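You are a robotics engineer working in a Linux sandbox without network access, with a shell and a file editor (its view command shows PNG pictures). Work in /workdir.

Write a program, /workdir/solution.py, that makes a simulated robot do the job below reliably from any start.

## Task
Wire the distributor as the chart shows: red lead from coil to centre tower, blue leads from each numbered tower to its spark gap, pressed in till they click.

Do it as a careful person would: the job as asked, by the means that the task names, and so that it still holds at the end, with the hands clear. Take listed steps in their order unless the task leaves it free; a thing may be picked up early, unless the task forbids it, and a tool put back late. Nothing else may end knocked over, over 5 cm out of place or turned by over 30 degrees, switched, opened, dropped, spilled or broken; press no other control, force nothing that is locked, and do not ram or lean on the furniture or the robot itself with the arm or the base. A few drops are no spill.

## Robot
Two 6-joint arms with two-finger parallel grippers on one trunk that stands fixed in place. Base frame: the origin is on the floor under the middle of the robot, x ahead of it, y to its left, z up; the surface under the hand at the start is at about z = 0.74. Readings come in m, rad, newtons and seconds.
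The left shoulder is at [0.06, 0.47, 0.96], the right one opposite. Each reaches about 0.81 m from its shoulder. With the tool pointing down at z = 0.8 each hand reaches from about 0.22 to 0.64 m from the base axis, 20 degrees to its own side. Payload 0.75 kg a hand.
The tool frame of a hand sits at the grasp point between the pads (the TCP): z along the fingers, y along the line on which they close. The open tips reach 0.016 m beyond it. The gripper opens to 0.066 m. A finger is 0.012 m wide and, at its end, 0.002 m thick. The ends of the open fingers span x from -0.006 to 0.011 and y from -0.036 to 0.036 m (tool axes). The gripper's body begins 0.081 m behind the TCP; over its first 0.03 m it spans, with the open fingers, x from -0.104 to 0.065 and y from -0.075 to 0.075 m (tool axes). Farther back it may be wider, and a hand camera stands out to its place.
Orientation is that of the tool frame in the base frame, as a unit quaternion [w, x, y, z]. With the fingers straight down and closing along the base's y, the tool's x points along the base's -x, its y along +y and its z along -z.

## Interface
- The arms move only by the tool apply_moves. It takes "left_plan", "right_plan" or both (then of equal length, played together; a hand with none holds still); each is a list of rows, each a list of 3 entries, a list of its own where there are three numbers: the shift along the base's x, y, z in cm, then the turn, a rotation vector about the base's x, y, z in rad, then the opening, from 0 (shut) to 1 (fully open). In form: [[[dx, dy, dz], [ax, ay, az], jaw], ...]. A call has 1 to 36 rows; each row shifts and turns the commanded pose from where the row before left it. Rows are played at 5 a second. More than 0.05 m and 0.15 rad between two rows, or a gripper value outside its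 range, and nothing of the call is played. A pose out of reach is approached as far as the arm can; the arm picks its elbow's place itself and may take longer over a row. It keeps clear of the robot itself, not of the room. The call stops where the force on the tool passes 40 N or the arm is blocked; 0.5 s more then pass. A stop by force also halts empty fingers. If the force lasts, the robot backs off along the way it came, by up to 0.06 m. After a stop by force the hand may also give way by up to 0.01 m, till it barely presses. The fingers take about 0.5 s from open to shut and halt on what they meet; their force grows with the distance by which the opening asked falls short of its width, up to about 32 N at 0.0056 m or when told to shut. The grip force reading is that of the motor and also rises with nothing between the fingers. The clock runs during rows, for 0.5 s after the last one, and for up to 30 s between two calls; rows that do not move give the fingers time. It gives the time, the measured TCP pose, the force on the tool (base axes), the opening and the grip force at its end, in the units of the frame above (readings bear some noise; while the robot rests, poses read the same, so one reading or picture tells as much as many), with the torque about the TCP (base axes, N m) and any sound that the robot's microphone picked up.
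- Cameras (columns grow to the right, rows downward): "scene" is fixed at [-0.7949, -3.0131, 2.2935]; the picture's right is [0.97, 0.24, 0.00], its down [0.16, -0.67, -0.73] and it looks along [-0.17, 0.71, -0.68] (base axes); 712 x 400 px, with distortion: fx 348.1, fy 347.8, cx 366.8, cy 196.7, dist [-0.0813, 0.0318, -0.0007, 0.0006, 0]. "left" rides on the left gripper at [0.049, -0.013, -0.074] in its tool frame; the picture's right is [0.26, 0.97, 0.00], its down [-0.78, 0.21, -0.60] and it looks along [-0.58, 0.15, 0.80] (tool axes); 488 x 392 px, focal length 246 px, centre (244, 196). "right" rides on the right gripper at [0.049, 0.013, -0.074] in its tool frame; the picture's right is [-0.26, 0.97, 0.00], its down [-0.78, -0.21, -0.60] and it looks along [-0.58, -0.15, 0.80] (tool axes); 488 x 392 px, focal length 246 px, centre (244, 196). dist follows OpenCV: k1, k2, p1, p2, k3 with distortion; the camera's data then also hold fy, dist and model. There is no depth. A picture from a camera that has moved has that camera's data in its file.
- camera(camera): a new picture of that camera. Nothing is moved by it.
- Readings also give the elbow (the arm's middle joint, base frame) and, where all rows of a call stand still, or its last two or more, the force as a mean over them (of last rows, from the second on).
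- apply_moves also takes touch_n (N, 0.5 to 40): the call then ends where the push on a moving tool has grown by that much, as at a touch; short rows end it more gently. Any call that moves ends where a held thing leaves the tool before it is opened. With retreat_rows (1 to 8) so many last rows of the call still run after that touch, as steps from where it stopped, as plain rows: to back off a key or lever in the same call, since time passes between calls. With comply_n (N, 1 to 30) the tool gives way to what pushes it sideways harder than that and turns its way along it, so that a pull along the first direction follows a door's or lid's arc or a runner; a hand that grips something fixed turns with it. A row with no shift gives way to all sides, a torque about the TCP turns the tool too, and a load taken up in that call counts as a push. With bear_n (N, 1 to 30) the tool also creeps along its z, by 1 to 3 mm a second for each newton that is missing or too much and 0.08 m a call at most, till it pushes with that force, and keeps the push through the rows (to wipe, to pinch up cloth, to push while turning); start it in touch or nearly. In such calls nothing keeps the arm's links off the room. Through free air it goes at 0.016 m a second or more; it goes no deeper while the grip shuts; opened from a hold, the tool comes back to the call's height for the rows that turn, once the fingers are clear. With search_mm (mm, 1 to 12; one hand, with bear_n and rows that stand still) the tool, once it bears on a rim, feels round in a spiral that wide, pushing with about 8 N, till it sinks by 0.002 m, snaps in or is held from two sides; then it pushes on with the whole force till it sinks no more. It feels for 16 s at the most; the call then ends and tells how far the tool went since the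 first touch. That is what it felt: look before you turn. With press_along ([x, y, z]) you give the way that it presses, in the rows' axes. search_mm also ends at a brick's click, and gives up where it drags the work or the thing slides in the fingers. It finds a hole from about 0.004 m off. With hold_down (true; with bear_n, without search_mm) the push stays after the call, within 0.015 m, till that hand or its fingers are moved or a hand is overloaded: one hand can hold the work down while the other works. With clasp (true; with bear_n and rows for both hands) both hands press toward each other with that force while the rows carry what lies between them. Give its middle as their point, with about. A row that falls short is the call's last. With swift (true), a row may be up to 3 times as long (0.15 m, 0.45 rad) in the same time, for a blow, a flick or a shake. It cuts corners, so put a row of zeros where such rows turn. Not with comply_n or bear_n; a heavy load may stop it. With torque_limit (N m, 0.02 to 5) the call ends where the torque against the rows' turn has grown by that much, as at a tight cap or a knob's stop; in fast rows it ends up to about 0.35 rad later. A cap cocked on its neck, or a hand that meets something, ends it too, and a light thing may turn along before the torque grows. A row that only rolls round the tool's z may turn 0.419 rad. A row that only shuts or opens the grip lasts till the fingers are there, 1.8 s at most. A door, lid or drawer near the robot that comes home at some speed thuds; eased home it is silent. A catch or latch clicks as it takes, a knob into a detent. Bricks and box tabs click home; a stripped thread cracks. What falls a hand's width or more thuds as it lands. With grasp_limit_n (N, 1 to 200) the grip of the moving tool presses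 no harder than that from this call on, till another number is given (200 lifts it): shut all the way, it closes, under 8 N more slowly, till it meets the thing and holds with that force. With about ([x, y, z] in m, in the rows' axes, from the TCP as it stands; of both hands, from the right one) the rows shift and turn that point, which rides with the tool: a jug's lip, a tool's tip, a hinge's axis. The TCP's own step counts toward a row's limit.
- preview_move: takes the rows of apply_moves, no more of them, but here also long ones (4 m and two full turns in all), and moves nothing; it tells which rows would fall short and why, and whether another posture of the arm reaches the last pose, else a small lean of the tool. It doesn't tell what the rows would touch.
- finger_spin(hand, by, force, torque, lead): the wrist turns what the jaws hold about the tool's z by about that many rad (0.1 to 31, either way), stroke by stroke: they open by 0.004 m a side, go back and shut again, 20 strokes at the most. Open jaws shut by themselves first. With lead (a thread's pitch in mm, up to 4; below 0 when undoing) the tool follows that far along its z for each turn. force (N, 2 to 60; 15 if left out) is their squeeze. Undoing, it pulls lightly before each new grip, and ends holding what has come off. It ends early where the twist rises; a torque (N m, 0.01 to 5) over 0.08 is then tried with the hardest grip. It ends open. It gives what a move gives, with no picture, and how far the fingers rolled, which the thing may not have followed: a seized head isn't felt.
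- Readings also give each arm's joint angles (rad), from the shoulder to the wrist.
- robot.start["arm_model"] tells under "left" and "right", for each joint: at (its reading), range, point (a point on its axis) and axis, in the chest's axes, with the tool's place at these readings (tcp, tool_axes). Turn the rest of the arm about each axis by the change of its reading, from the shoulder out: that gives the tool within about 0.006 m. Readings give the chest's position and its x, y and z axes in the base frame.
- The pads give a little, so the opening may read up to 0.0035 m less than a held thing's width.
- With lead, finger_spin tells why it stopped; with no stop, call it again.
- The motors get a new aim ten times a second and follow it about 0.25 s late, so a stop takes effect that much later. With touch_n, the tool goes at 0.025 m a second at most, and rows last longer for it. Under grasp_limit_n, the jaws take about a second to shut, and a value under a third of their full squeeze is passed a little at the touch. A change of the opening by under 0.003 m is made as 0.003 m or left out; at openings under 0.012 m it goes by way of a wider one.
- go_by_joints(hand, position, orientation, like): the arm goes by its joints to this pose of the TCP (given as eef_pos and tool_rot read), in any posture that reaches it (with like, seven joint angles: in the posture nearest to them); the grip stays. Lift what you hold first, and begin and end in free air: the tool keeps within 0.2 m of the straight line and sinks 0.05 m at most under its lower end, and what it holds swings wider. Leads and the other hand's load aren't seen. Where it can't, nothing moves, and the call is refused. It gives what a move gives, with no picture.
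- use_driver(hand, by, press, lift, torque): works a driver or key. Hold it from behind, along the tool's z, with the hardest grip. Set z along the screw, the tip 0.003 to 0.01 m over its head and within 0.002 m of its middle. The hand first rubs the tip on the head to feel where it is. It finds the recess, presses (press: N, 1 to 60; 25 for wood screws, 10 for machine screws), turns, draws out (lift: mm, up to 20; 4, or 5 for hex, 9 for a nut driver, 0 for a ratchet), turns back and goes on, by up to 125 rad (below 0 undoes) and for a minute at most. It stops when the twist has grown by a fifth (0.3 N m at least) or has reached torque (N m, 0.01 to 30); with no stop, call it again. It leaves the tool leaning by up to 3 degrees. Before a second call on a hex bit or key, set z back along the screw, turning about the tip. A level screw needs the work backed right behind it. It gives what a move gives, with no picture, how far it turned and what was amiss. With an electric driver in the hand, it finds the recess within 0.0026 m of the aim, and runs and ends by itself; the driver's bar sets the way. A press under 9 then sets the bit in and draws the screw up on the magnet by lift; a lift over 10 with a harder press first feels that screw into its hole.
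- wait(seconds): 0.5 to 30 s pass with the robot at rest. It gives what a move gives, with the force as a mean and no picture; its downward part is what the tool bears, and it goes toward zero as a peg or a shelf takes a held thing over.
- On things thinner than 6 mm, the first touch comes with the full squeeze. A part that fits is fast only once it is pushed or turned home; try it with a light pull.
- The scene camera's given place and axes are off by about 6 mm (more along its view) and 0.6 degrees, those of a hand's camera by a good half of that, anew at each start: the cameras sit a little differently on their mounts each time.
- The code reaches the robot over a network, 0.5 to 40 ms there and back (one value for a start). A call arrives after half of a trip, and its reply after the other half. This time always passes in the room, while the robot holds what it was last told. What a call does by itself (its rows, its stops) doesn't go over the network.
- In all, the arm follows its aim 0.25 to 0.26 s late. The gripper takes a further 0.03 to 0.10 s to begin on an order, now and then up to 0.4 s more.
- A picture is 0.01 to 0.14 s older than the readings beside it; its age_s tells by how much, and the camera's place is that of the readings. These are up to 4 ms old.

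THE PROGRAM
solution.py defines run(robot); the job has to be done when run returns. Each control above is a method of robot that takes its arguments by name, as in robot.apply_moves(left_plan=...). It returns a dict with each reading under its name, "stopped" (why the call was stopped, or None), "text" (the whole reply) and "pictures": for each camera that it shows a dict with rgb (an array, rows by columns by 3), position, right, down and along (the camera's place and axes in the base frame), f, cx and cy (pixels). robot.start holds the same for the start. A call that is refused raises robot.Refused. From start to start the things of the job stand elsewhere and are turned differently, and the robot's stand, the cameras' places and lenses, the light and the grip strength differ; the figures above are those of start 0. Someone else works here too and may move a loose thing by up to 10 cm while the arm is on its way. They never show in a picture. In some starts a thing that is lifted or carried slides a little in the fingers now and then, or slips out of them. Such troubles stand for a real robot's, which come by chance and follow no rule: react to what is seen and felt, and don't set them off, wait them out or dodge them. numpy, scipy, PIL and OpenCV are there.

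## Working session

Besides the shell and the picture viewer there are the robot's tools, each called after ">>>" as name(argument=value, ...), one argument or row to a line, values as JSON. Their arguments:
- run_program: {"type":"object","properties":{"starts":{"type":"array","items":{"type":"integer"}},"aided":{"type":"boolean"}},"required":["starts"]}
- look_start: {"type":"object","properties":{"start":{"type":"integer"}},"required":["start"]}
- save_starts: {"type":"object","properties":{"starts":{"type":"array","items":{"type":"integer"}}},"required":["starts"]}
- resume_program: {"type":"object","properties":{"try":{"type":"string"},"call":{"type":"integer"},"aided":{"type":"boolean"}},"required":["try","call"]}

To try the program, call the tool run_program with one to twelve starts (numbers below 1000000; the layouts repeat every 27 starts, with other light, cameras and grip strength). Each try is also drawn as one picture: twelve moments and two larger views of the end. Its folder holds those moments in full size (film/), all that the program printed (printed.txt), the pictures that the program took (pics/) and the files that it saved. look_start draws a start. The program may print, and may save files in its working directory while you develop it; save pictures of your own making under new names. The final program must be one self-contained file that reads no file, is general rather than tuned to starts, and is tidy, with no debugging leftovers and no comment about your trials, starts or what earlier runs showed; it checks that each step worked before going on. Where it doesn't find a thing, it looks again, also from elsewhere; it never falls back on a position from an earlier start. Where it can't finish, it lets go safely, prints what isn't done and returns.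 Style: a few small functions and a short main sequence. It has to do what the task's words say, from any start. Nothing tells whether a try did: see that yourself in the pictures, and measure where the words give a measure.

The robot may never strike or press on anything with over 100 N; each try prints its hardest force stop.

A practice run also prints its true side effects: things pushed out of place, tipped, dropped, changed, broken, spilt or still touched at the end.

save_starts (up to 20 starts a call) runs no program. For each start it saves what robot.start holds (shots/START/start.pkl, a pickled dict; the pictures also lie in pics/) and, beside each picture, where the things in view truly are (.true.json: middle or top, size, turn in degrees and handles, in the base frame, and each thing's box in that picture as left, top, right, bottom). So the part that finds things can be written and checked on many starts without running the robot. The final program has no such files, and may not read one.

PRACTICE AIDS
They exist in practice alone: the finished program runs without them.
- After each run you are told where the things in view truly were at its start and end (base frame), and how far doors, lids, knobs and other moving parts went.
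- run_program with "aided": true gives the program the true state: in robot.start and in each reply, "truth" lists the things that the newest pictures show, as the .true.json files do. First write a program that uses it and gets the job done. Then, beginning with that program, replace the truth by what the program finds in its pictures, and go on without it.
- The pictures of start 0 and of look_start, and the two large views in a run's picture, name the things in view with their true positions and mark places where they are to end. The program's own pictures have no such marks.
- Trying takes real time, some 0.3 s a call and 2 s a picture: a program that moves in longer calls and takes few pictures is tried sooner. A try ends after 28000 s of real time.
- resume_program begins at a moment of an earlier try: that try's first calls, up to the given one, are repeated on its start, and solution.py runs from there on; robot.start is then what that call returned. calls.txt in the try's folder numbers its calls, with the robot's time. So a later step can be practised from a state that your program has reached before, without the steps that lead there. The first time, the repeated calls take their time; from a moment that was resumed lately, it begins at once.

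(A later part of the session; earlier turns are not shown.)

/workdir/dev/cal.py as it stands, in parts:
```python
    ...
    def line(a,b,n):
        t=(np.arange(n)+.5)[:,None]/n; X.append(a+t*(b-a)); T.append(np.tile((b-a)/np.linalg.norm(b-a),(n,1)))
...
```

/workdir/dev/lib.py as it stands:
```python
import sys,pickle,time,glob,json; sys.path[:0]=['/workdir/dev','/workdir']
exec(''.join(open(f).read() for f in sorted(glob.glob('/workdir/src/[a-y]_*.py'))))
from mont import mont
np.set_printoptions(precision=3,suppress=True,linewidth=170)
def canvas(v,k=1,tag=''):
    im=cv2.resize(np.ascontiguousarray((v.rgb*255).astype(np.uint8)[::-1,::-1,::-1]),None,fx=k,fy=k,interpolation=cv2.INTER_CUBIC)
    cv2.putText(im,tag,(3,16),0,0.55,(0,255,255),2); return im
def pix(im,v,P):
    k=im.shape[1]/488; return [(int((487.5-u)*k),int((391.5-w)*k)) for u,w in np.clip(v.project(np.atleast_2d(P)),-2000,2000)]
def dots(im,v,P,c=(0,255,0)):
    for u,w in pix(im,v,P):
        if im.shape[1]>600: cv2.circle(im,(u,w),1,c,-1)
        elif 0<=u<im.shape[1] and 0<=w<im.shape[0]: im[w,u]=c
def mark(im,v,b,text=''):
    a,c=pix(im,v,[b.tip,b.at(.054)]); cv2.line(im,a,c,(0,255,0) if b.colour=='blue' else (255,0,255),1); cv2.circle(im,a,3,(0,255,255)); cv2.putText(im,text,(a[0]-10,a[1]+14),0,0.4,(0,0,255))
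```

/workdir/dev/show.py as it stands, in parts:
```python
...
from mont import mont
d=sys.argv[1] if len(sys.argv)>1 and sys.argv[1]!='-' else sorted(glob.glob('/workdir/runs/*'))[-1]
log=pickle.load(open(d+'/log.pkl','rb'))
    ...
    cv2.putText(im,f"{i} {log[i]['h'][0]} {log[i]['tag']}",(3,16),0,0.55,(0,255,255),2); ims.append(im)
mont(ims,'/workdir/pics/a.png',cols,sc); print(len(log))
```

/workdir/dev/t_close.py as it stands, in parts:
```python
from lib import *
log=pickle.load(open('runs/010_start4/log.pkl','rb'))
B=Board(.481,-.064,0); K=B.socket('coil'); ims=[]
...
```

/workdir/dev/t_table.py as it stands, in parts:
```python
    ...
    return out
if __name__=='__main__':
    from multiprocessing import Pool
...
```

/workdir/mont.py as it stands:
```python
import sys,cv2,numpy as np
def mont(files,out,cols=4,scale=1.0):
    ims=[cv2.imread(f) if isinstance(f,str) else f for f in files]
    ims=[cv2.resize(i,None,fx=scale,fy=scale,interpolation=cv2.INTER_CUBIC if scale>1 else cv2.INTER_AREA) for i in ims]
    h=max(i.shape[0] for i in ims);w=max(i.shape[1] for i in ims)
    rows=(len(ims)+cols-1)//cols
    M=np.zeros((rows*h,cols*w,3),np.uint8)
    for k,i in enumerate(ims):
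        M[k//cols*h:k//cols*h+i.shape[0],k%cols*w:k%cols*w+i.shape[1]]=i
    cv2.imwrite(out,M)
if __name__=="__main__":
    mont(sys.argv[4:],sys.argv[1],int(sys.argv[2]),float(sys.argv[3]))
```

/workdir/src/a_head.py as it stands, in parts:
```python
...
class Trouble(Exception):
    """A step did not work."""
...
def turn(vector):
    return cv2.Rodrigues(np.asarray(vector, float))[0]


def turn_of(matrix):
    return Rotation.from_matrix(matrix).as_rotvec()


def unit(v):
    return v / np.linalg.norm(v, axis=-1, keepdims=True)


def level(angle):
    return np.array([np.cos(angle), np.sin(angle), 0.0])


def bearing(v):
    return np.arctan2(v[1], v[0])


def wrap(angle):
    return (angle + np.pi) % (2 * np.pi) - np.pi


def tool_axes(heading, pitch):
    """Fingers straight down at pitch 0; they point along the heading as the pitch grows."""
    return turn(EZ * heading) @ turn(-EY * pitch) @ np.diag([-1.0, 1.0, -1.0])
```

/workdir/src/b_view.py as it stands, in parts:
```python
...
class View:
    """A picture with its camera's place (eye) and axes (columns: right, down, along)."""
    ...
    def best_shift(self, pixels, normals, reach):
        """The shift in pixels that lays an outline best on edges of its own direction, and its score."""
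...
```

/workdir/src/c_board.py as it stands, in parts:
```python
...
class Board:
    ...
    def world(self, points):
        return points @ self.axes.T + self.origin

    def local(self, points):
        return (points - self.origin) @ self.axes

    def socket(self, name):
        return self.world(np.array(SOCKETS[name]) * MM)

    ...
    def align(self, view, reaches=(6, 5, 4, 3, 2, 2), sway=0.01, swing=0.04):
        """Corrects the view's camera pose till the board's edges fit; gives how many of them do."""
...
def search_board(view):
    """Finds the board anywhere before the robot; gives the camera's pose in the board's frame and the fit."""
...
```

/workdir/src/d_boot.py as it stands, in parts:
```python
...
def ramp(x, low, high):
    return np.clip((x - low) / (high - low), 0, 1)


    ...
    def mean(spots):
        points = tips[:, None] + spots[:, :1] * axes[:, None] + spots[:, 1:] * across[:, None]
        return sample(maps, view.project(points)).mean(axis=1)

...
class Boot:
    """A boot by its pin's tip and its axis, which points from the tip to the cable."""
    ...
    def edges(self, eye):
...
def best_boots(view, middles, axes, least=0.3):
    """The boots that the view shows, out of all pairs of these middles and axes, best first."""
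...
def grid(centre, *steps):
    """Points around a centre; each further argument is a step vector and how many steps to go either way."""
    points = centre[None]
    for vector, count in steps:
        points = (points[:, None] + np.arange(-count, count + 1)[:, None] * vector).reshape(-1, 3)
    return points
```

```bash
cd /workdir && cat > src/e_arm.py <<'EOF'

# ---------------------------------------------------------------- the arms

UPPER_ARM, FOREARM, HAND = np.array([0.06, 0, 0.3]), 0.3, 0.2
JOINT_LOW = np.array([-3.0, -1.75, 0.1, -2.95, -1.75, -2.95])
JOINT_HIGH = np.array([3.0, 1.2, 3.05, 2.95, 2.15, 2.95])
SLACK = np.array([0.003, 0.0145, 0.0075, 0.005, 0.005, 0.004])    # how far friction lets a joint trail its aim
SAG = np.array([0, 0.021, 0.007, 0, 0, 0])                        # how far the weight takes it past its aim
STIFFNESS = np.array([300, 240, 260, 90, 90, 90])                 # N m per rad
FULL_OPENING = 0.066


class Arm:
    """One arm, moved in joint space; q holds its joint angles, corrected by the calibration."""

    def __init__(self, robot, name):
        self.robot, self.name, self.side = robot, name, 1 if name == "left" else -1
        self.shoulder = np.array([0.06, 0.47 * self.side, 0.96])
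        self.errors = np.zeros(12)                                # joint zeros, camera's shift, camera's turn
        self.read(robot.start if f"{name}_width" in robot.start else robot.wait(seconds=0.5))
        self.aim, self.lag = self.reading - SAG, np.zeros(6)
        self.opening = self.width
        self.mount = self.held = None

    def read(self, reply):
        self.reply = reply
        signs = [-self.side, 1, 1, -self.side, 1, -self.side]
        self.reading = np.array(reply[f"{self.name}_joint angles"])[[0, 1, 3, 4, 5, 6]] * signs
        self.width = reply[f"{self.name}_width"]

    @property
    def q(self):
        return self.reading + self.errors[:6]

    def pose(self, q=None):
        q = self.q if q is None else q
        upper = turn(EZ * q[0]) @ turn(EY * q[1])
        fore = upper @ turn(EY * q[2])
        axes = fore @ turn(EZ * q[3]) @ turn(EY * q[4]) @ turn(EZ * q[5])
        return self.shoulder + upper @ UPPER_ARM + FOREARM * fore[:, 2] + HAND * axes[:, 2], axes

    def stretch(self, point, axes):
        return np.linalg.norm(point - HAND * axes[:, 2] - self.shoulder)

    def solve(self, point, axes, near=None):
        """The joint angles for a tool pose that lie nearest to the given ones, or None."""
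        wrist, span, upper = point - HAND * axes[:, 2] - self.shoulder, self.stretch(point, axes), np.linalg.norm(UPPER_ARM)
        if not 0.15 < span < 0.602:
            return None
        crook = np.arctan2(UPPER_ARM[0], UPPER_ARM[2])
        shoulder = np.arccos(wrist[2] / span) - np.arccos((upper ** 2 + span ** 2 - FOREARM ** 2) / (2 * upper * span)) - crook
        elbow = np.pi - np.arccos((upper ** 2 + FOREARM ** 2 - span ** 2) / (2 * upper * FOREARM)) + crook
        m = (turn(EZ * bearing(wrist)) @ turn(EY * (shoulder + elbow))).T @ axes
        q = np.array([bearing(wrist), shoulder, elbow, np.arctan2(m[1, 2], m[0, 2]),
                      np.arccos(np.clip(m[2, 2], -1, 1)), np.arctan2(m[2, 1], -m[2, 0])])
        flipped = np.r_[q[:3], wrap(q[3] + np.pi), -q[4], wrap(q[5] + np.pi)]
        near = self.q if near is None else near
        within = [c for c in (q, flipped) if (c > JOINT_LOW).all() and (c < JOINT_HIGH).all()]
        return min(within, key=lambda c: np.abs(c - near).sum(), default=None)

    def jacobian(self, offset):
        """How a point that rides with the tool moves with each joint."""
        def place(q):
            point, axes = self.pose(q)
            return point + axes @ offset
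        return np.array([(place(self.q + 1e-5 * unit_step) - place(self.q)) / 1e-5 for unit_step in np.eye(6)]).T

    def command(self, steps, rest=1):
        """Plays steps of the joints' aims, one row each unless a step is too long for that."""
        rows, jaw = [], float(np.clip(self.opening / FULL_OPENING, 0, 1))
        for step in list(steps) + [np.zeros(6)] * rest:
            parts = int(np.abs(step) @ [0.8, 0.8, 0.5, 0.35, 0.35, 0.35] / 0.045) + 1
            for _ in range(parts):
                (p0, r0), (p1, r1) = self.pose(self.aim), self.pose(self.aim + step / parts)
                self.aim = self.aim + step / parts
                rows.append([(100 * (p1 - p0)).tolist(), turn_of(r1 @ r0.T).tolist(), jaw])
        self.heard = ""
        for first in range(0, len(rows), 36):
            self.read(self.robot.apply_moves(**{f"{self.name}_plan": rows[first:first + 36]}))
            self.heard += " ".join(line for line in self.reply["text"].splitlines() if line.startswith("heard"))
            if self.reply["stopped"] or "commanded pose is now" in self.reply["text"]:
                self.aim, self.lag = self.reading.copy(), np.minimum(SAG, SLACK)
                raise Trouble(f"the {self.name} arm did not get through its move ({self.reply['stopped']})")

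    def take_up(self, change):
        """The step of the aims that makes this change of the joints in spite of their slack."""
        slack = np.where(np.abs(change) > 2e-4, SLACK * np.sign(change) - self.lag, 0)
        self.lag = self.lag + slack
        return change + slack

    def move(self, q, speed=1.0):
        """Goes to these joint angles on a straight line in joint space, easing in and out."""
        change = q - self.q
        count = int(np.abs(change) @ [0.8, 0.8, 0.5, 0.3, 0.3, 0.3] / (0.035 * speed)) + 1
        shares = np.diff(np.cos(np.linspace(np.pi, 0, count + 1))) / 2
        total = self.take_up(change)
        self.command([share * change + (total - change) * (i == 0) for i, share in enumerate(shares)])

    def go(self, point, axes=None, speed=1.0, within=0.006):
        q = self.solve(point, self.pose()[1] if axes is None else axes)
        if q is None:
            raise Trouble(f"the {self.name} arm can't reach {point.round(2)}")
        for _ in range(3):
            self.move(q, speed)
            if np.linalg.norm(self.pose()[0] - point) < within:
                break

    def shift(self, vector, offset=np.zeros(3)):
        """A small move of a point that rides with the tool, made by the three big joints alone."""
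        change = np.r_[np.linalg.solve(self.jacobian(offset)[:, :3], vector), 0, 0, 0]
        self.move(self.q + change, 0.5)

    def grip(self, opening):
        self.opening = opening
        self.command([], rest=3)

    def camera_pose(self, reading, errors):
        point, axes = self.pose(reading + errors[:6])
        return point + axes @ (self.mount[0] + errors[6:9]), axes @ turn(errors[9:]) @ self.mount[1]

    def look(self):
        view = View(self.robot.camera(camera=self.name)["pictures"][self.name])
        if self.mount is None:
            w, *xyz = self.reply[f"{self.name}_tool_rot"]
            axes = Rotation.from_quat([*xyz, w]).as_matrix()
            self.mount = axes.T @ (view.eye - self.reply[f"{self.name}_eef_pos"]), axes.T @ view.axes
        view.eye, view.axes = self.camera_pose(self.reading, self.errors)
        return view

    def seen_pose(self, view):
        """The tool's pose as it follows from a view whose camera pose has been corrected."""
        axes = view.axes @ (turn(self.errors[9:]) @ self.mount[1]).T
        return view.eye - axes @ (self.mount[0] + self.errors[6:9]), axes

    def watch_pose(self, point, heading, pitch, distance):
        """A tool pose that shows a point just beyond the fingertips."""
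        axes = tool_axes(heading, pitch)
        return point - axes @ (np.array([0.0485, -0.013 * self.side, -0.074])
                               + distance * unit(np.array([-0.3, 0.1 * self.side, 0.95]))), axes

    def balls(self, point, axes, opening):
        """The hand as balls: centres and radii."""
        depth = np.array([0.012, 0.002, -0.010, -0.025, -0.045, -0.070])
        radius = np.maximum(0.001 + 0.2 * (0.016 - depth), 0.003)
        fingers = [(x, s * (opening / 2 + r), z, r) for z, r in zip(depth, radius) for s in (-1, 1) for x in (-0.003, 0.003)]
        body = [(0, -0.04, -0.105, 0.025), (0, 0, -0.105, 0.025), (0, 0.04, -0.105, 0.025), (0, 0, -0.15, 0.035),
                (0, 0, -0.2, 0.035), (0.048, -0.013 * self.side, -0.088, 0.018), (-0.05, 0, -0.115, 0.02),
                (-0.082, 0, -0.108, 0.024)]
        balls = np.array(fingers + body)
        return point + balls[:, :3] @ axes.T, balls[:, 3]

EOF
cat > src/f_bench.py <<'EOF'

# ---------------------------------------------------------------- the bench

# Further things to keep clear of, as boxes in the board's frame: the vacuum can and the chart's place.
KEEP_OUT = np.array([[(24, -82, 50), (73, -30, 100)], [(150, -350, 0), (400, 350, 270)]]) * MM


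class Bench:
    """The arms, the board and the sockets that hold a boot."""

    def __init__(self, robot):
        self.left, self.right = Arm(robot, "left"), Arm(robot, "right")
        self.board, self.sightings, self.plugged = None, [], []

    def clearances(self, centres, radii=0.0):
        """How far each ball is from the board, the boots in it and the chart."""
        p = self.board.local(centres)[:, None]
        boots = [(*SOCKETS[name][:2], 0, SOCKETS[name][2] + 45, 8, 8) for name in self.plugged]
        parts = np.vstack([ROUND_PARTS, np.reshape(boots, (-1, 6)) * MM])
        to_parts = np.maximum(np.linalg.norm(p[..., :2] - parts[:, :2], axis=2) - parts[:, 4:].mean(axis=1), 0) ** 2
        to_parts = np.sqrt(to_parts + np.maximum(p[..., 2] - parts[:, 3], 0) ** 2)
        boxes = np.vstack([BOXES, KEEP_OUT])
        to_boxes = np.linalg.norm(np.maximum(np.maximum(boxes[:, 0] - p, p - boxes[:, 1]), 0), axis=2)
        return np.minimum(to_parts.min(axis=1), to_boxes.min(axis=1)) - radii

    def strain(self, arm, point, axes, opening, room=0.006):
        """How awkward a tool pose is: 0 when it is easy, above 10 when it is out of the question."""
        q = arm.solve(point, axes)
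        if q is None:
            return 100.0
        centres, radii = arm.balls(point, axes, opening)
        clear = min(self.clearances(centres, radii).min(), (centres[:, 2] - radii).min() - TABLE + room + 0.002)
        return float(4 * ramp(arm.stretch(point, axes), 0.575, 0.602) + 3 * ramp(abs(q[4]), 0.35, 0.05)
                     + 8 * max(0.0, 1 - clear / room) ** 2)

    def park(self, arm):
        arm.opening = FULL_OPENING
        arm.go(np.array([0.24, 0.47 * arm.side, 1.04]), tool_axes(-0.3 * arm.side, 15 * DEG), 1.5, 0.03)

    def calibrate(self):
        """Fits the board's place, the joints' zeros and the cameras' mounts to all sightings of the board."""
        spread = np.tile(np.repeat([0.04, 0.002, 0.004], [6, 3, 3]), 2)

        def misfit(x):
            board, errors = Board(*x[:3]), {self.left: x[3:15], self.right: x[15:]}
            rows = []
            for arm, reading, eye, axes in self.sightings:
                model_eye, model_axes = arm.camera_pose(reading, errors[arm])
                rows += [(board.world(eye) - model_eye) / MM, turn_of(board.axes @ axes @ model_axes.T) / (0.2 * DEG)]
            return np.r_[np.concatenate(rows), x[3:] / spread, x[2] / 0.2]

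        start = np.r_[self.board.origin[:2], self.board.yaw, self.left.errors, self.right.errors]
        x = least_squares(misfit, start, loss="soft_l1", f_scale=2, x_scale=0.01, max_nfev=15).x
        self.board, self.left.errors, self.right.errors = Board(*x[:3]), x[3:15], x[15:]

    def find_board(self, arm):
        """Looks for the board without knowing where it is, from several places if need be."""
        for y, heading in ((0.16, -20), (0.05, -10), (0.28, -25), (-0.05, -25)):
            arm.go(np.array([0.26, y * arm.side, 1.06]), tool_axes(heading * arm.side * DEG, 8 * DEG), 1.5, 0.03)
            view = arm.look()
            agree, eye, axes = search_board(view)
            if agree > 280:
                if self.board is None:
                    yaw = turn_of(view.axes @ axes.T)[2]
                    self.board = Board(*(view.eye - turn(EZ * yaw) @ eye)[:2], yaw)
                self.sightings.append((arm, arm.reading, eye, axes))
                return self.calibrate()
        raise Trouble("the board is nowhere to be seen")

    def survey(self):
        """Finds the board, and calibrates each arm by looking at it from several sides."""
        for arm in (self.left, self.right):
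            self.park(arm)
        for arm in (self.left, self.right):
            self.find_board(arm)
            for heading, pitch, distance in ((50, -10, 0.36), (35, 30, 0.31), (5, 50, 0.31), (45, 55, 0.30), (80, 45, 0.32)):
                pose = arm.watch_pose(self.board.world(np.array([0, 0, 0.08])),
                                      self.board.yaw - heading * arm.side * DEG, pitch * DEG, distance)
                if self.strain(arm, *pose, FULL_OPENING, 0.04) < 7:
                    arm.go(*pose, 1.5, 0.03)
                    view = arm.look()
                    _, pixels, normals = self.board.edges(view)
                    (du, dv), _ = view.best_shift(pixels, normals, 30)
                    view.axes = view.axes @ turn(np.array([dv, -du, 0]) / view.f)
                    if self.board.align(view, (8, 6, 5, 4, 3, 2, 2)) > 230:
                        self.sightings.append((arm, arm.reading, self.board.local(view.eye), self.board.axes.T @ view.axes))
                        self.calibrate()
            self.park(arm)

    def close_look(self, arm):
        """A view from near the board, with the camera's pose corrected by the board's edges."""
        view = arm.look()
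        points, pixels, normals = self.board.edges(view)
        view.agree = 0
        if len(points) > 30:
            (du, dv), _ = view.best_shift(pixels, normals, 12)
            distance = np.median((points - view.eye) @ view.axes[:, 2])
            view.eye = view.eye - view.axes @ np.array([du, dv, 0]) * distance / view.f
            view.agree = self.board.align(view, (5, 4, 3, 2, 2), 0.002, 0.008)
        return view

EOF
cat > src/g_steps.py <<'EOF'

# ---------------------------------------------------------------- taking a boot

TILT = 38 * DEG        # the fingers slant toward the pin, so that the camera sees it and the hand clears the posts
GRIP_AT = 0.0265       # from the pin's tip


def grip_pose(boot, toward, tilt, depth):
    """The tool pose that takes a boot from a given side; the boot's axis passes depth beyond the TCP."""
    toward = unit(toward - (toward @ boot.axis) * boot.axis)
    z = np.cos(tilt) * toward - np.sin(tilt) * boot.axis
    x = -np.cos(tilt) * boot.axis - np.sin(tilt) * toward
    return boot.at(GRIP_AT) - depth * z, np.c_[x, np.cross(z, x), z]


def carried(boot, point, axes):
    return Boot(point + axes @ boot.tip, axes @ boot.axis, boot.colour)


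def in_tool(boot, point, axes):
    return Boot((boot.tip - point) @ axes, boot.axis @ axes, boot.colour)


def fan(axis, across, step, count):
    return [turn(unit(across) * step * k) @ axis for k in range(-count, count + 1)]


def refind(view, boot, spread, belief, others=()):
    """Finds a boot again near where it is expected; None if it isn't there."""
    sight = unit(boot.at(0.027) - view.eye)
    across = unit(np.cross(boot.axis, sight))
    count = int(spread / 0.002)
    middles = grid(boot.at(0.027), (across * 0.002, count), (np.cross(sight, across) * 0.002, count), (sight * 0.008, 1))
    guesses = best_boots(view, middles, fan(boot.axis, sight, 5 * DEG, 3), 0.2)[:3]
    guesses = [Boot(guess.tip, guess.axis, boot.colour) for guess in guesses] + [boot]
    fits = [guess.fitted([view, *others], belief) for guess in guesses]
    best = max(fits, key=lambda fit: fit.agree - np.linalg.norm(fit.at(0.027) - boot.at(0.027)) * 5)
    return best if best.agree > 0.45 else None


def measure_held(arm, view):
    """Where the boot sits in the fingers now."""
    if not 0.011 < arm.width < 0.019:
        arm.held = None
        raise Trouble("the boot has left the fingers")
    point, axes = arm.seen_pose(view)
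    before = carried(arm.held, point, axes)

    def belief(boot):
        return np.r_[(boot.at(GRIP_AT) - point) @ axes[:, 1] / 0.003, (boot.tip - before.tip) / 0.003,
                     (boot.axis - before.axis) / 0.03]

    boot = refind(view, before, 0.012, belief)
    if boot is None:
        raise Trouble("the boot can't be made out between the fingers")
    arm.held = in_tool(boot, point, axes)
    return boot


def shut_on(arm, boot, pose):
    """Shuts the fingers on a boot that lies between them."""
    arm.grip(0)
    arm.held = in_tool(boot, *pose)
    arm.held.tip[1] = 0
    measure_held(arm, arm.look())


def lying(boot):
    return [boot.axis[2] / 0.06, (boot.at(0.027)[2] - TABLE - 0.008) / 0.006]


def boots_on_table(bench, arm, colour=None):
    """Looks over the table on this arm's side."""
    boots = []
    arm.opening = FULL_OPENING
    for offset in (0.44, 0.29, 0.14):
        y = np.clip(bench.board.origin[1] + offset * arm.side, -0.52, 0.52)
        arm.go(np.array([0.22, y, 1.02]), tool_axes(0, 6 * DEG), 1.5, 0.02)
        view = arm.look()
        middles = grid(np.array([0.38, y, TABLE + 0.009]), (EX * 0.003, 75), (EY * 0.003, 90))
        for guess in best_boots(view, middles, [level(a) for a in np.arange(0, 360, 10) * DEG], 0.25):
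            boot = guess.fitted([view], lying, (3, 2, 2))
            if boot.agree > 0.55:
                boots.append(boot)
    distinct = []
    for boot in sorted(boots, key=lambda b: -b.agree):
        if all(np.linalg.norm(boot.at(0.027) - other.at(0.027)) > 0.013 for other in distinct):
            distinct.append(boot)
    return distinct


def table_grip(boot, tilt):
    """The grip on a lying boot that brings the fingertips just down to the table."""
    depth = 0.016 + 0.006 * np.tan(abs(tilt)) - 0.007 / np.cos(tilt)
    return grip_pose(boot, -EZ, tilt, depth)


def pick_up(bench, arm, boot, tilt, opening):
    """Takes a boot from the table and lifts it."""
    point, axes = table_grip(boot, tilt)
    arm.opening = 0.05
    arm.go(point + 0.16 * EZ, axes, 1.5, 0.03)
    for height, spread, arm.opening in ((0.07, 0.02, 0.05), (0.025, 0.008, opening)):
        arm.go(point + height * EZ, axes, 1, 0.004)
        boot = refind(arm.look(), boot, spread, lying)
        if boot is None:
            raise Trouble("the boot is no longer where it lay")
        point, axes = table_grip(boot, tilt)
    arm.go(point + 0.012 * EZ, axes, 0.5, 0.0015)
    arm.shift(point - arm.pose()[0])
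    shut_on(arm, boot, (point, axes))
    arm.go(point + 0.06 * EZ, axes, 0.6, 0.02)


# ---------------------------------------------------------------- plugging it in

def plug_pose(held, tip, heading):
    """The tool pose that stands the held boot upright with its tip at this point."""
    forward = unit(np.cross(EY, held.axis))
    forward *= np.sign(forward[2])
    axes = np.c_[level(heading), level(heading + np.pi / 2), EZ] @ np.c_[forward, np.cross(held.axis, forward), held.axis].T
    return tip - axes @ held.tip, axes


def best_heading(bench, arm, held, name, wish):
    """The heading from which the hand best reaches a socket, and how awkward that is."""
    top = bench.board.socket(name)

    def cost(heading):
        return (max(bench.strain(arm, *plug_pose(held, top - PIN * EZ, heading), 0.022),
                    bench.strain(arm, *plug_pose(held, top + 0.015 * EZ, heading), 0.016))
                + abs(heading - bench.board.yaw - wish) / (20 * DEG))

    heading = min(bench.board.yaw + wish + np.arange(-50, 51, 5) * DEG, key=cost)
    return heading, cost(heading)


def pin_offset(bench, arm, name):
    """From the socket's mouth to the pin's tip, and the level direction of sight."""
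    view = bench.close_look(arm)
    boot = measure_held(arm, view)
    if view.agree < 30:
        raise Trouble(f"the {name} can't be made out")
    sight = boot.tip - view.eye
    return boot.tip - bench.board.socket(name), sight / np.hypot(*sight[:2])


def lower(arm, distance):
    """Lets the pin down by the shoulder alone; gives the step that was asked of it."""
    change = np.zeros(6)
    change[1] = -distance / arm.jacobian(arm.held.tip)[2, 1]
    step = arm.take_up(change)
    step[[0, 2]] = -arm.lag[[0, 2]]
    arm.lag[[0, 2]] = 0
    arm.command([step - change] + [change / 3] * 3)
    return change


def enter(bench, arm, name):
    """Taps the pin onto the socket, correcting by sight, till it has dropped into the hole."""
    hover = 0.004
    for attempt in range(12):
        nudge = (0, 0, 1.5, -1.5, 0, 3, -3, 0.7, -0.7, 4.5, 2.2, -2.2)[attempt] * MM
        for _ in range(5):
            offset, sight = pin_offset(bench, arm, name)
            swing = arm.jacobian(arm.held.tip)[:, 1]
            miss = offset + (arm.range_error + nudge) * sight - hover * swing / swing[2]
            if np.hypot(*miss[:2]) < 0.7 * MM and abs(miss[2]) < 1.5 * MM:
                break
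            arm.shift(-miss, arm.held.tip)
        change = lower(arm, hover + miss[2] + 0.008)
        offset, sight = pin_offset(bench, arm, name)
        note('tap', attempt, miss / MM, offset / MM)
        along = -offset[:2] @ sight[:2]
        if offset[2] < -2 * MM and np.linalg.norm(offset[:2] + along * sight[:2]) < 1.5 * MM and abs(along) < 6 * MM:
            arm.range_error = along
            return
        arm.command([arm.take_up(-change)])
    raise Trouble(f"the pin did not find the {name}")


def press(arm):
    """Pushes straight down, ever harder, till the boot snaps in; then takes the load off again."""
    start_q, start_aim, start_lag = arm.q, arm.aim, arm.lag
    push = -arm.jacobian(arm.held.tip)[2] / STIFFNESS
    snapped = False
    try:
        arm.command([np.r_[0, SLACK[1:3] * np.sign(push[1:3]) - arm.lag[1:3], 0, 0, 0]], rest=0)
        for _ in range(14):
            step = 3 * push
            step[3:] += 0.7 * (start_q - arm.q)[3:]
            arm.command([step / 2] * 2)
            note('press', np.array(arm.reply[f'{arm.name}_contact_force']), arm.q - start_q, arm.heard)
            if snapped:
                break
            snapped = bool("snap" in arm.heard or "click" in arm.heard)
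            if np.linalg.norm(arm.reply[f"{arm.name}_contact_force"]) > 36:
                break
    except Trouble:
        snapped = snapped or "snap" in arm.heard or "click" in arm.heard
    arm.lag = np.zeros(6)
    arm.command([(arm.reading - SAG - arm.aim) / 3] * 3)
    return snapped


def let_go(arm, heading):
    """Opens the fingers a little and draws the hand straight back."""
    arm.grip(0.024)
    arm.held = None
    point, axes = arm.pose()
    arm.go(point - 0.03 * level(heading) + 0.012 * EZ, axes, 0.6, 0.02)
    arm.go(point - 0.09 * level(heading) + 0.03 * EZ, axes, 1, 0.02)


def plug(bench, arm, name, heading):
    top = bench.board.socket(name)
    for height in (0.025, 0.008):
        arm.go(*plug_pose(arm.held, top + height * EZ, heading), 0.6, 0.004)
        measure_held(arm, arm.look())
    enter(bench, arm, name)
    if not press(arm):
        raise Trouble(f"the boot did not snap into the {name}")
    note('seated', pin_offset(bench, arm, name)[0] / MM)
    bench.plugged.append(name)
    let_go(arm, heading)


# ---------------------------------------------------------------- the other end

def hanging_boot(bench, arm, name, heading):
    """Finds the loose boot of the lead that stands in this socket."""
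    top = bench.board.socket(name)
    arm.opening = FULL_OPENING
    arm.go(*arm.watch_pose(top - 0.01 * EZ, heading, 52 * DEG, 0.19), 1, 0.02)
    view = bench.close_look(arm)
    ahead, left = level(heading), level(heading + np.pi / 2)
    middles = grid(top - 0.015 * EZ, (ahead * 0.015, 4), (left * 0.003, 30), (EZ * 0.003, 14))
    middles = middles[bench.clearances(middles) > 0.004]
    guesses = best_boots(view, middles, fan(EZ, ahead, 8 * DEG, 5), 0.2)[:5]
    fits = [guess.fitted([view], lambda boot: [boot.axis @ ahead / 0.15]) for guess in guesses]
    note('hanging', [(bench.board.local(b.tip) / MM, b.axis, round(b.agree, 2)) for b in fits])
    best = max(fits, key=lambda boot: boot.agree, default=None)
    if best is None or best.agree < 0.45:
        raise Trouble(f"the loose boot at the {name} can't be made out")
    return best, view


def take_hanging(bench, arm, boot, view, wish, tilt):
    def cost(heading):
        return bench.strain(arm, *grip_pose(boot, level(heading), tilt, 0.008), 0.03) + abs(heading - wish) / (20 * DEG)

    heading = min(wish + np.arange(-60, 61, 5) * DEG, key=cost)
    note('take', heading / DEG, cost(heading))
    views = [view]
    for back, spread, arm.opening in ((0.06, 0.02, 0.05), (0.03, 0.008, 0.03)):
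        point, axes = grip_pose(boot, level(heading), tilt, 0.008)
        arm.go(point - back * axes[:, 2], axes, 1, 0.004)
        view = bench.close_look(arm)
        before = boot
        boot = refind(view, boot, spread, lambda b: (b.axis - before.axis) / 0.15, views)
        if boot is None:
            raise Trouble("the loose boot is no longer where it hung")
        note('refound', bench.board.local(boot.at(0.027)) / MM, boot.axis, boot.agree)
        views.append(view)
    point, axes = grip_pose(boot, level(heading), tilt, 0.008)
    arm.go(point + arm.pose()[0] - arm.seen_pose(view)[0], axes, 0.5, 0.002)
    shut_on(arm, boot, (point, axes))
    return heading

EOF
cat > dev/tail.py <<'EOF'

# ---- development only
import pickle, sys, traceback
np.set_printoptions(precision=3, suppress=True, linewidth=220, floatmode='maxprec')
LOG = []; CALLS = [0]; TRUTH = [None]; VIEWS = []
def fmt(x):
    if isinstance(x, np.ndarray): return str(x.round(1 if np.abs(x).max() > 1.5 else 3))
    if isinstance(x, (float, np.floating)): return f'{x:.2f}'
    if isinstance(x, (list, tuple)): return '(' + ' '.join(map(fmt, x)) + ')'
    return str(x)
OUT = open('notes.txt', 'w')
def note(*a):
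    OUT.write(f'c{CALLS[0]} p{len(LOG) - 1} ' + ' '.join(map(fmt, a)) + '\n'); OUT.flush()
class Spy:
    def __init__(s, robot): s.robot = robot; s.start = robot.start; s.Refused = robot.Refused
    def __getattr__(s, k):
        def f(**kw):
            CALLS[0] += 1; r = getattr(s.robot, k)(**kw); TRUTH[0] = r.get('truth')
            extra = [l[:150] for l in r['text'].split('\n') if not l.startswith(('left_', 'right_', 'chest', 'time', 'stops so far')) and 'joints allow' not in l]
            if k == 'camera': s.last = r['pictures'][kw['camera']]
            elif extra or r['stopped']: note('!!', extra)
            return r
        return f
_look = Arm.look
def look(self):
    v = _look(self); rgb = self.robot.last['rgb']
    LOG.append(dict(jpg=cv2.imencode('.jpg', rgb, [1, 97])[1], arm=self.name, tag=sys._getframe(1).f_code.co_name + '/' + sys._getframe(2).f_code.co_name, eye0=v.eye, axes0=v.axes, f=v.f,
                    reading=self.reading, errors=self.errors, mount=self.mount, truth=TRUTH[0], call=CALLS[0], width=self.width, fits=[], view=v.__dict__,
                    board=None if BENCH[0].board is None else (*BENCH[0].board.origin[:2], BENCH[0].board.yaw)))
    v.log = LOG[-1]
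    for old in LOG[:-6]:
        if 'view' in old: d = old.pop('view'); old.update(eye=d['eye'], axes=d['axes'])
    return v
Arm.look = look
_fitted = Boot.fitted
def fitted(self, views, *a, **k):
    b = _fitted(self, views, *a, **k); views[0].log['fits'].append((b.tip, b.axis, b.agree)); return b
Boot.fitted = fitted
BENCH = [None]
_init = Bench.__init__
def init(self, robot): BENCH[0] = self; _init(self, robot)
Bench.__init__ = init
_run = run
def run(robot):
    try: _run(Spy(robot))
    except Exception: note(traceback.format_exc()[-600:]); print(traceback.format_exc()[-400:])
    for old in LOG:
        if 'view' in old: d = old.pop('view'); old.update(eye=d['eye'], axes=d['axes'])
    pickle.dump(LOG, open('log.pkl', 'wb'))
EOF
cat > dev/x1.py <<'EOF'

def first_end(bench, arm, colour, side, name, wish):
    boots = boots_on_table(bench, arm)
    note([(b.colour, b.at(.027), bearing(b.axis) / DEG, b.agree) for b in boots])
    boots = [b for b in boots if b.colour == colour and b.tip[1] * arm.side > 0]
    boot = max(boots, key=lambda b: -side * b.tip[1])
    pick_up(bench, arm, boot, TILT, 0.03); note('held', arm.held.tip / MM, arm.held.axis, arm.width)
    heading, cost = best_heading(bench, arm, arm.held, name, wish); note('heading', heading / DEG, cost)
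    p, axes = arm.pose()
    arm.go(np.array([min(p[0], 0.33), p[1], 0.98]), axes, 1, 0.03)
    top = bench.board.socket(name)
    arm.go(*plug_pose(arm.held, np.r_[top[:2] - 0.16 * level(heading)[:2], 0.96], heading), 1, 0.03)
    arm.go(*plug_pose(arm.held, top + 0.06 * EZ, heading), 0.7, 0.03)
    plug(bench, arm, name, heading)
    return heading

def second_end(bench, arm, first, heading, name, wish):
    boot, view = hanging_boot(bench, arm, first, heading)
    took = take_hanging(bench, arm, boot, view, heading, TILT); note('held', arm.held.tip / MM, arm.held.axis, arm.width)
    heading, cost = best_heading(bench, arm, arm.held, name, wish); note('heading', heading / DEG, cost)
    top = bench.board.socket(name); tip = carried(arm.held, *arm.pose()).tip
    arm.go(*plug_pose(arm.held, np.r_[tip[:2], top[2] + 0.022], took), 0.7, 0.03)
    plug(bench, arm, name, heading)
    p, axes = arm.pose(); arm.go(p - 0.07 * level(heading) + 0.03 * EZ, axes, 1, 0.03)
    arm.opening = FULL_OPENING; arm.grip(FULL_OPENING); bench.close_look(arm)

def overview(bench, arm):
    arm.go(*arm.watch_pose(bench.board.world(np.array([0, 0, .17])), -arm.side * 60 * DEG, 60 * DEG, .42), 1.5, .03); bench.close_look(arm)

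def run(robot):
    bench = Bench(robot); bench.survey(); L, R = bench.left, bench.right
    L.range_error = R.range_error = 1.5 * MM
    note('board', bench.board.origin, bench.board.yaw / DEG, len(bench.sightings), L.errors[:6] / DEG, L.errors[6:9] / MM, R.errors[:6] / DEG, R.errors[6:9] / MM)
    for arm, colour, side, a, wa, b, wb in ((L, 'red', -1, 'coil', -40, 'centre tower', -30), (L, 'blue', 1, 'gap 1', -55, 'tower 1', -30),
                                    (R, 'blue', -1, 'gap 2', 75, 'tower 2', 40), (R, 'blue', -1, 'gap 3', 75, 'tower 3', 50), (R, 'blue', -1, 'gap 4', 75, 'tower 4', 65)):
        note('=====', a)
        heading = first_end(bench, arm, colour, side, a, wa * DEG)
        note('=====', b)
        second_end(bench, arm, a, heading, b, wb * DEG)
        overview(bench, arm); bench.park(arm)
EOF
cat > dev/v.py <<'EOF'
# usage: v.py RUN idx[,idx|a-b...] cols scale
from lib import *
def load(d):
    d=sorted(glob.glob(f'/workdir/runs/{d}*'))[-1] if d!='-' else sorted(glob.glob('/workdir/runs/*'))[-1]
    return pickle.load(open(d+'/log.pkl','rb'))
def view(l,fitted=True):
    A=l['axes' if fitted else 'axes0']
    return View(dict(rgb=cv2.imdecode(l['jpg'],1),f=l['f'],cx=244,cy=196,position=l['eye' if fitted else 'eye0'],right=A[:,0],down=A[:,1],along=A[:,2]))
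if __name__=='__main__':
    log=load(sys.argv[1]); ids=[]
    for a in sys.argv[2].split(','): ids+=list(range(int(a.split('-')[0]),min(int(a.split('-')[-1])+1,len(log))))
    k=float(sys.argv[4]) if len(sys.argv)>4 else 1; ims=[]
    for i in ids:
        l=log[i]; v=view(l); im=canvas(v,max(k,1),f"{i}{l['arm'][0]} {l['tag']}")
        if l['board'] and not np.allclose(l['eye'],l['eye0']): dots(im,v,Board(*l['board']).edges(v)[0])
        for tip,axis,ag in l['fits']:
            if ag>.4 or len(l['fits'])<3:
                dots(im,v,Boot(tip,axis).edges(v.eye)[0],(255,255,0)); u,w=pix(im,v,tip)[0]; cv2.putText(im,f'{ag*100:.0f}',(u+6,w+10),0,.45,(0,0,255),1)
        ims.append(im)
    mont(ims,'/workdir/pics/a.png',int(sys.argv[3]),min(k,1))
EOF
cat src/[a-g]_*.py dev/x1.py dev/tail.py > solution.py && python -c "import solution"
```

```text
(no output)
```

>>> run_program(
  starts=[4],
  aided=true,
)

```text
start 4: the program ran to its end; ended at 420 s after 232 calls; force stops 0; side effects: wj lead b is still touched; picture: runs/014_start4/film.png
truly, at the start (base frame, m): red ignition lead middle [0.457, 0.191, 0.744]; lead boot middle [0.349, 0.186, 0.748], turned -75.0 degrees; lead boot middle [0.361, 0.143, 0.748], turned -75.0 degrees; blue ignition lead middle [0.467, 0.293, 0.744]; lead boot middle [0.343, 0.302, 0.748], turned -84.0 degrees; lead boot middle [0.347, 0.258, 0.748], turned -84.0 degrees; blue ignition lead middle [0.488, -0.337, 0.744]; lead boot middle [0.381, -0.276, 0.748], turned -110.0 degrees; lead boot middle [0.366, -0.317, 0.748], turned -110.0 degrees; blue ignition lead middle [0.484, -0.426, 0.744]; lead boot middle [0.367, -0.384, 0.748], turned -100.0 degrees; lead boot middle [0.36, -0.427, 0.748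], turned -100.0 degrees; blue ignition lead middle [0.557, -0.509, 0.744]; lead boot middle [0.436, -0.48, 0.748], turned -93.0 degrees; lead boot middle [0.434, -0.524, 0.748], turned -93.0 degrees
truly, at the end (base frame, m): red ignition lead middle [0.536, 0.006, 1.009]; lead boot middle [0.534, -0.052, 0.915], turned -118.0 degrees; blue ignition lead middle [0.467, 0.293, 0.744]; lead boot middle [0.343, 0.302, 0.748], turned -84.0 degrees; blue ignition lead middle [0.488, -0.337, 0.744]; lead boot middle [0.381, -0.276, 0.748], turned -110.0 degrees; lead boot middle [0.366, -0.317, 0.748], turned -110.0 degrees; blue ignition lead middle [0.484, -0.426, 0.744]; lead boot middle [0.367, -0.384, 0.748], turned -100.0 degrees; lead boot middle [0.36, -0.427, 0.748], turned -100.0 degrees; blue ignition lead middle [0.557, -0.509, 0.744]; lead boot middle [0.436, -0.48, 0.748], turned -93.0 degrees; lead boot middle [0.434, -0.524, 0.748], turned -93.0 degrees; wiring chart middle [0.721, 0.026, 0.873], turned -74.0 degrees
^^^^^^^^^^^^^^^^^^^^^^^^^^^^^^^^
  File "solution.py", line 927, in second_end
    plug(bench, arm, name, heading)
    ~~~~^^^^^^^^^^^^^^^^^^^^^^^^^^^
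  File "solution.py", line 855, in plug
    enter(bench, arm, name)
    ~~~~~^^^^^^^^^^^^^^^^^^
  File "solution.py", line 814, in enter
    raise Trouble(f"the pin did not find the {name}")
<run_path>.Trouble: the pin did not find the centre tower
```

```bash
cd /workdir && cat runs/014_start4/notes.txt | cut -c1-220 | tail -150
```

```text
c43 p9 board [ 0.483 -0.063  0.74 ] 0.17 10 [ 0.34   0.617 -0.357  0.206  1.027  1.323] [-0.143  0.801  0.655] [-0.   0.   0.2  0.2 -0.7  1.7] [-2.2  2.4  0.2]
c43 p9 ===== coil
c49 p12 ((red [0.363 0.142 0.748] 14.81 0.98) (red [0.351 0.185 0.748] 15.33 0.97) (blue [0.344 0.302 0.748] 6.15 0.97) (blue [0.348 0.258 0.748] 6.23 0.93))
c62 p15 held [18.1  0.  28. ] [-0.786 -0.006 -0.618] 0.01
c62 p15 heading -24.83 0.86
c79 p21 tap 0 [ 0.359 -0.583  0.169] [ 1.6 -0.6 -2.1]
c81 p21 press [-5.4  5.5 10.2] [ 0.     0.002  0.     0.011  0.002 -0.01 ] 
c82 p21 press [-2.   0.5 10.2] [ 0.     0.01   0.     0.007 -0.002 -0.007] 
c83 p21 press [ 4.2 -3.8 11.9] [ 0.002  0.009  0.002 -0.002 -0.004  0.002] 
c84 p21 press [ 3.7 -2.1 14.6] [ 0.002  0.009  0.002 -0.002 -0.004  0.002] 
c85 p21 press [ 2.6 -3.1 16.4] [ 0.     0.012  0.003 -0.007 -0.002  0.007] 
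c86 p21 press [ 2.  -2.7 18.8] [ 0.     0.012  0.003  0.004  0.    -0.007] 
c87 p21 !! (heard: snap)
c87 p21 press [ 5.4 -4.9 18.9] [-0.002  0.017  0.005  0.     0.    -0.002] heard: snap
c88 p21 press [ 3.8 -3.8 20.4] [-0.002  0.017  0.007  0.012  0.    -0.017] 
c90 p22 seated [ -0.9   1.2 -14.3]
c93 p22 ===== centre tower
c95 p23 hanging (([32.2 83.  99.2] [-0.112 -0.167  0.98 ] 0.90))
c95 p23 take -34.83 2.04
c97 p24 refound [ 30.5  77.6 124.8] [-0.103 -0.171  0.98 ] 0.91
c99 p25 refound [ 31.1  77.2 124.4] [-0.101 -0.173  0.98 ] 0.87
c102 p26 held [21.2  0.1 22.9] [-0.784 -0.008 -0.621] 0.02
c102 p26 heading -29.83 0.02
c112 p31 tap 0 [ 0.533 -0.408  0.011] [ 1.8 -2.3  0.5]
c120 p35 tap 1 [-0.396  0.292 -0.258] [ 0.734 -0.859  0.512]
c126 p38 tap 2 [-0.327  0.429  0.363] [-1.16   0.641  0.204]
c139 p44 tap 3 [ 0.138  0.734 -1.01 ] [ 4.3 -2.   0.5]
c151 p50 tap 4 [-0.351  0.301 -1.279] [ 2.3 -2.3  0.6]
c164 p56 tap 5 [-0.951 -0.708  0.142] [-0.111  0.384  0.451]
c174 p61 tap 6 [-0.463  0.321 -1.448] [ 6.  -1.7  0.5]
c187 p67 tap 7 [ 1.029  0.957 -1.219] [ 0.906 -1.078  0.462]
c200 p73 tap 8 [-0.3 -0.1 -2.6] [4.3 0.9 0.4]
c208 p77 tap 9 [ 0.183 -0.251  0.892] [-2.3  2.  -1. ]
c221 p83 tap 10 [ 0.06   0.711 -0.53 ] [ 0.2 -2.   0.5]
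c231 p88 tap 11 [0.043 0.64  0.225] [ 3.3 -1.8  0.5]
c232 p88  File "solution.py", line 989, in run
    try: _run(Spy(robot))
         ~~~~^^^^^^^^^^^^
  File "solution.py", line 943, in run
    second_end(bench, arm, a, heading, b, wb * DEG)
    ~~~~~~~~~~^^^^^^^^^^^^^^^^^^^^^^^^^^^^^^^^^^^^^
  File "solution.py", line 927, in second_end
    plug(bench, arm, name, heading)
    ~~~~^^^^^^^^^^^^^^^^^^^^^^^^^^^
  File "solution.py", line 855, in plug
    enter(bench, arm, name)
    ~~~~~^^^^^^^^^^^^^^^^^^
  File "solution.py", line 814, in enter
    raise Trouble(f"the pin did not find the {name}")
<run_path>.Trouble: the pin did not find the centre tower
```

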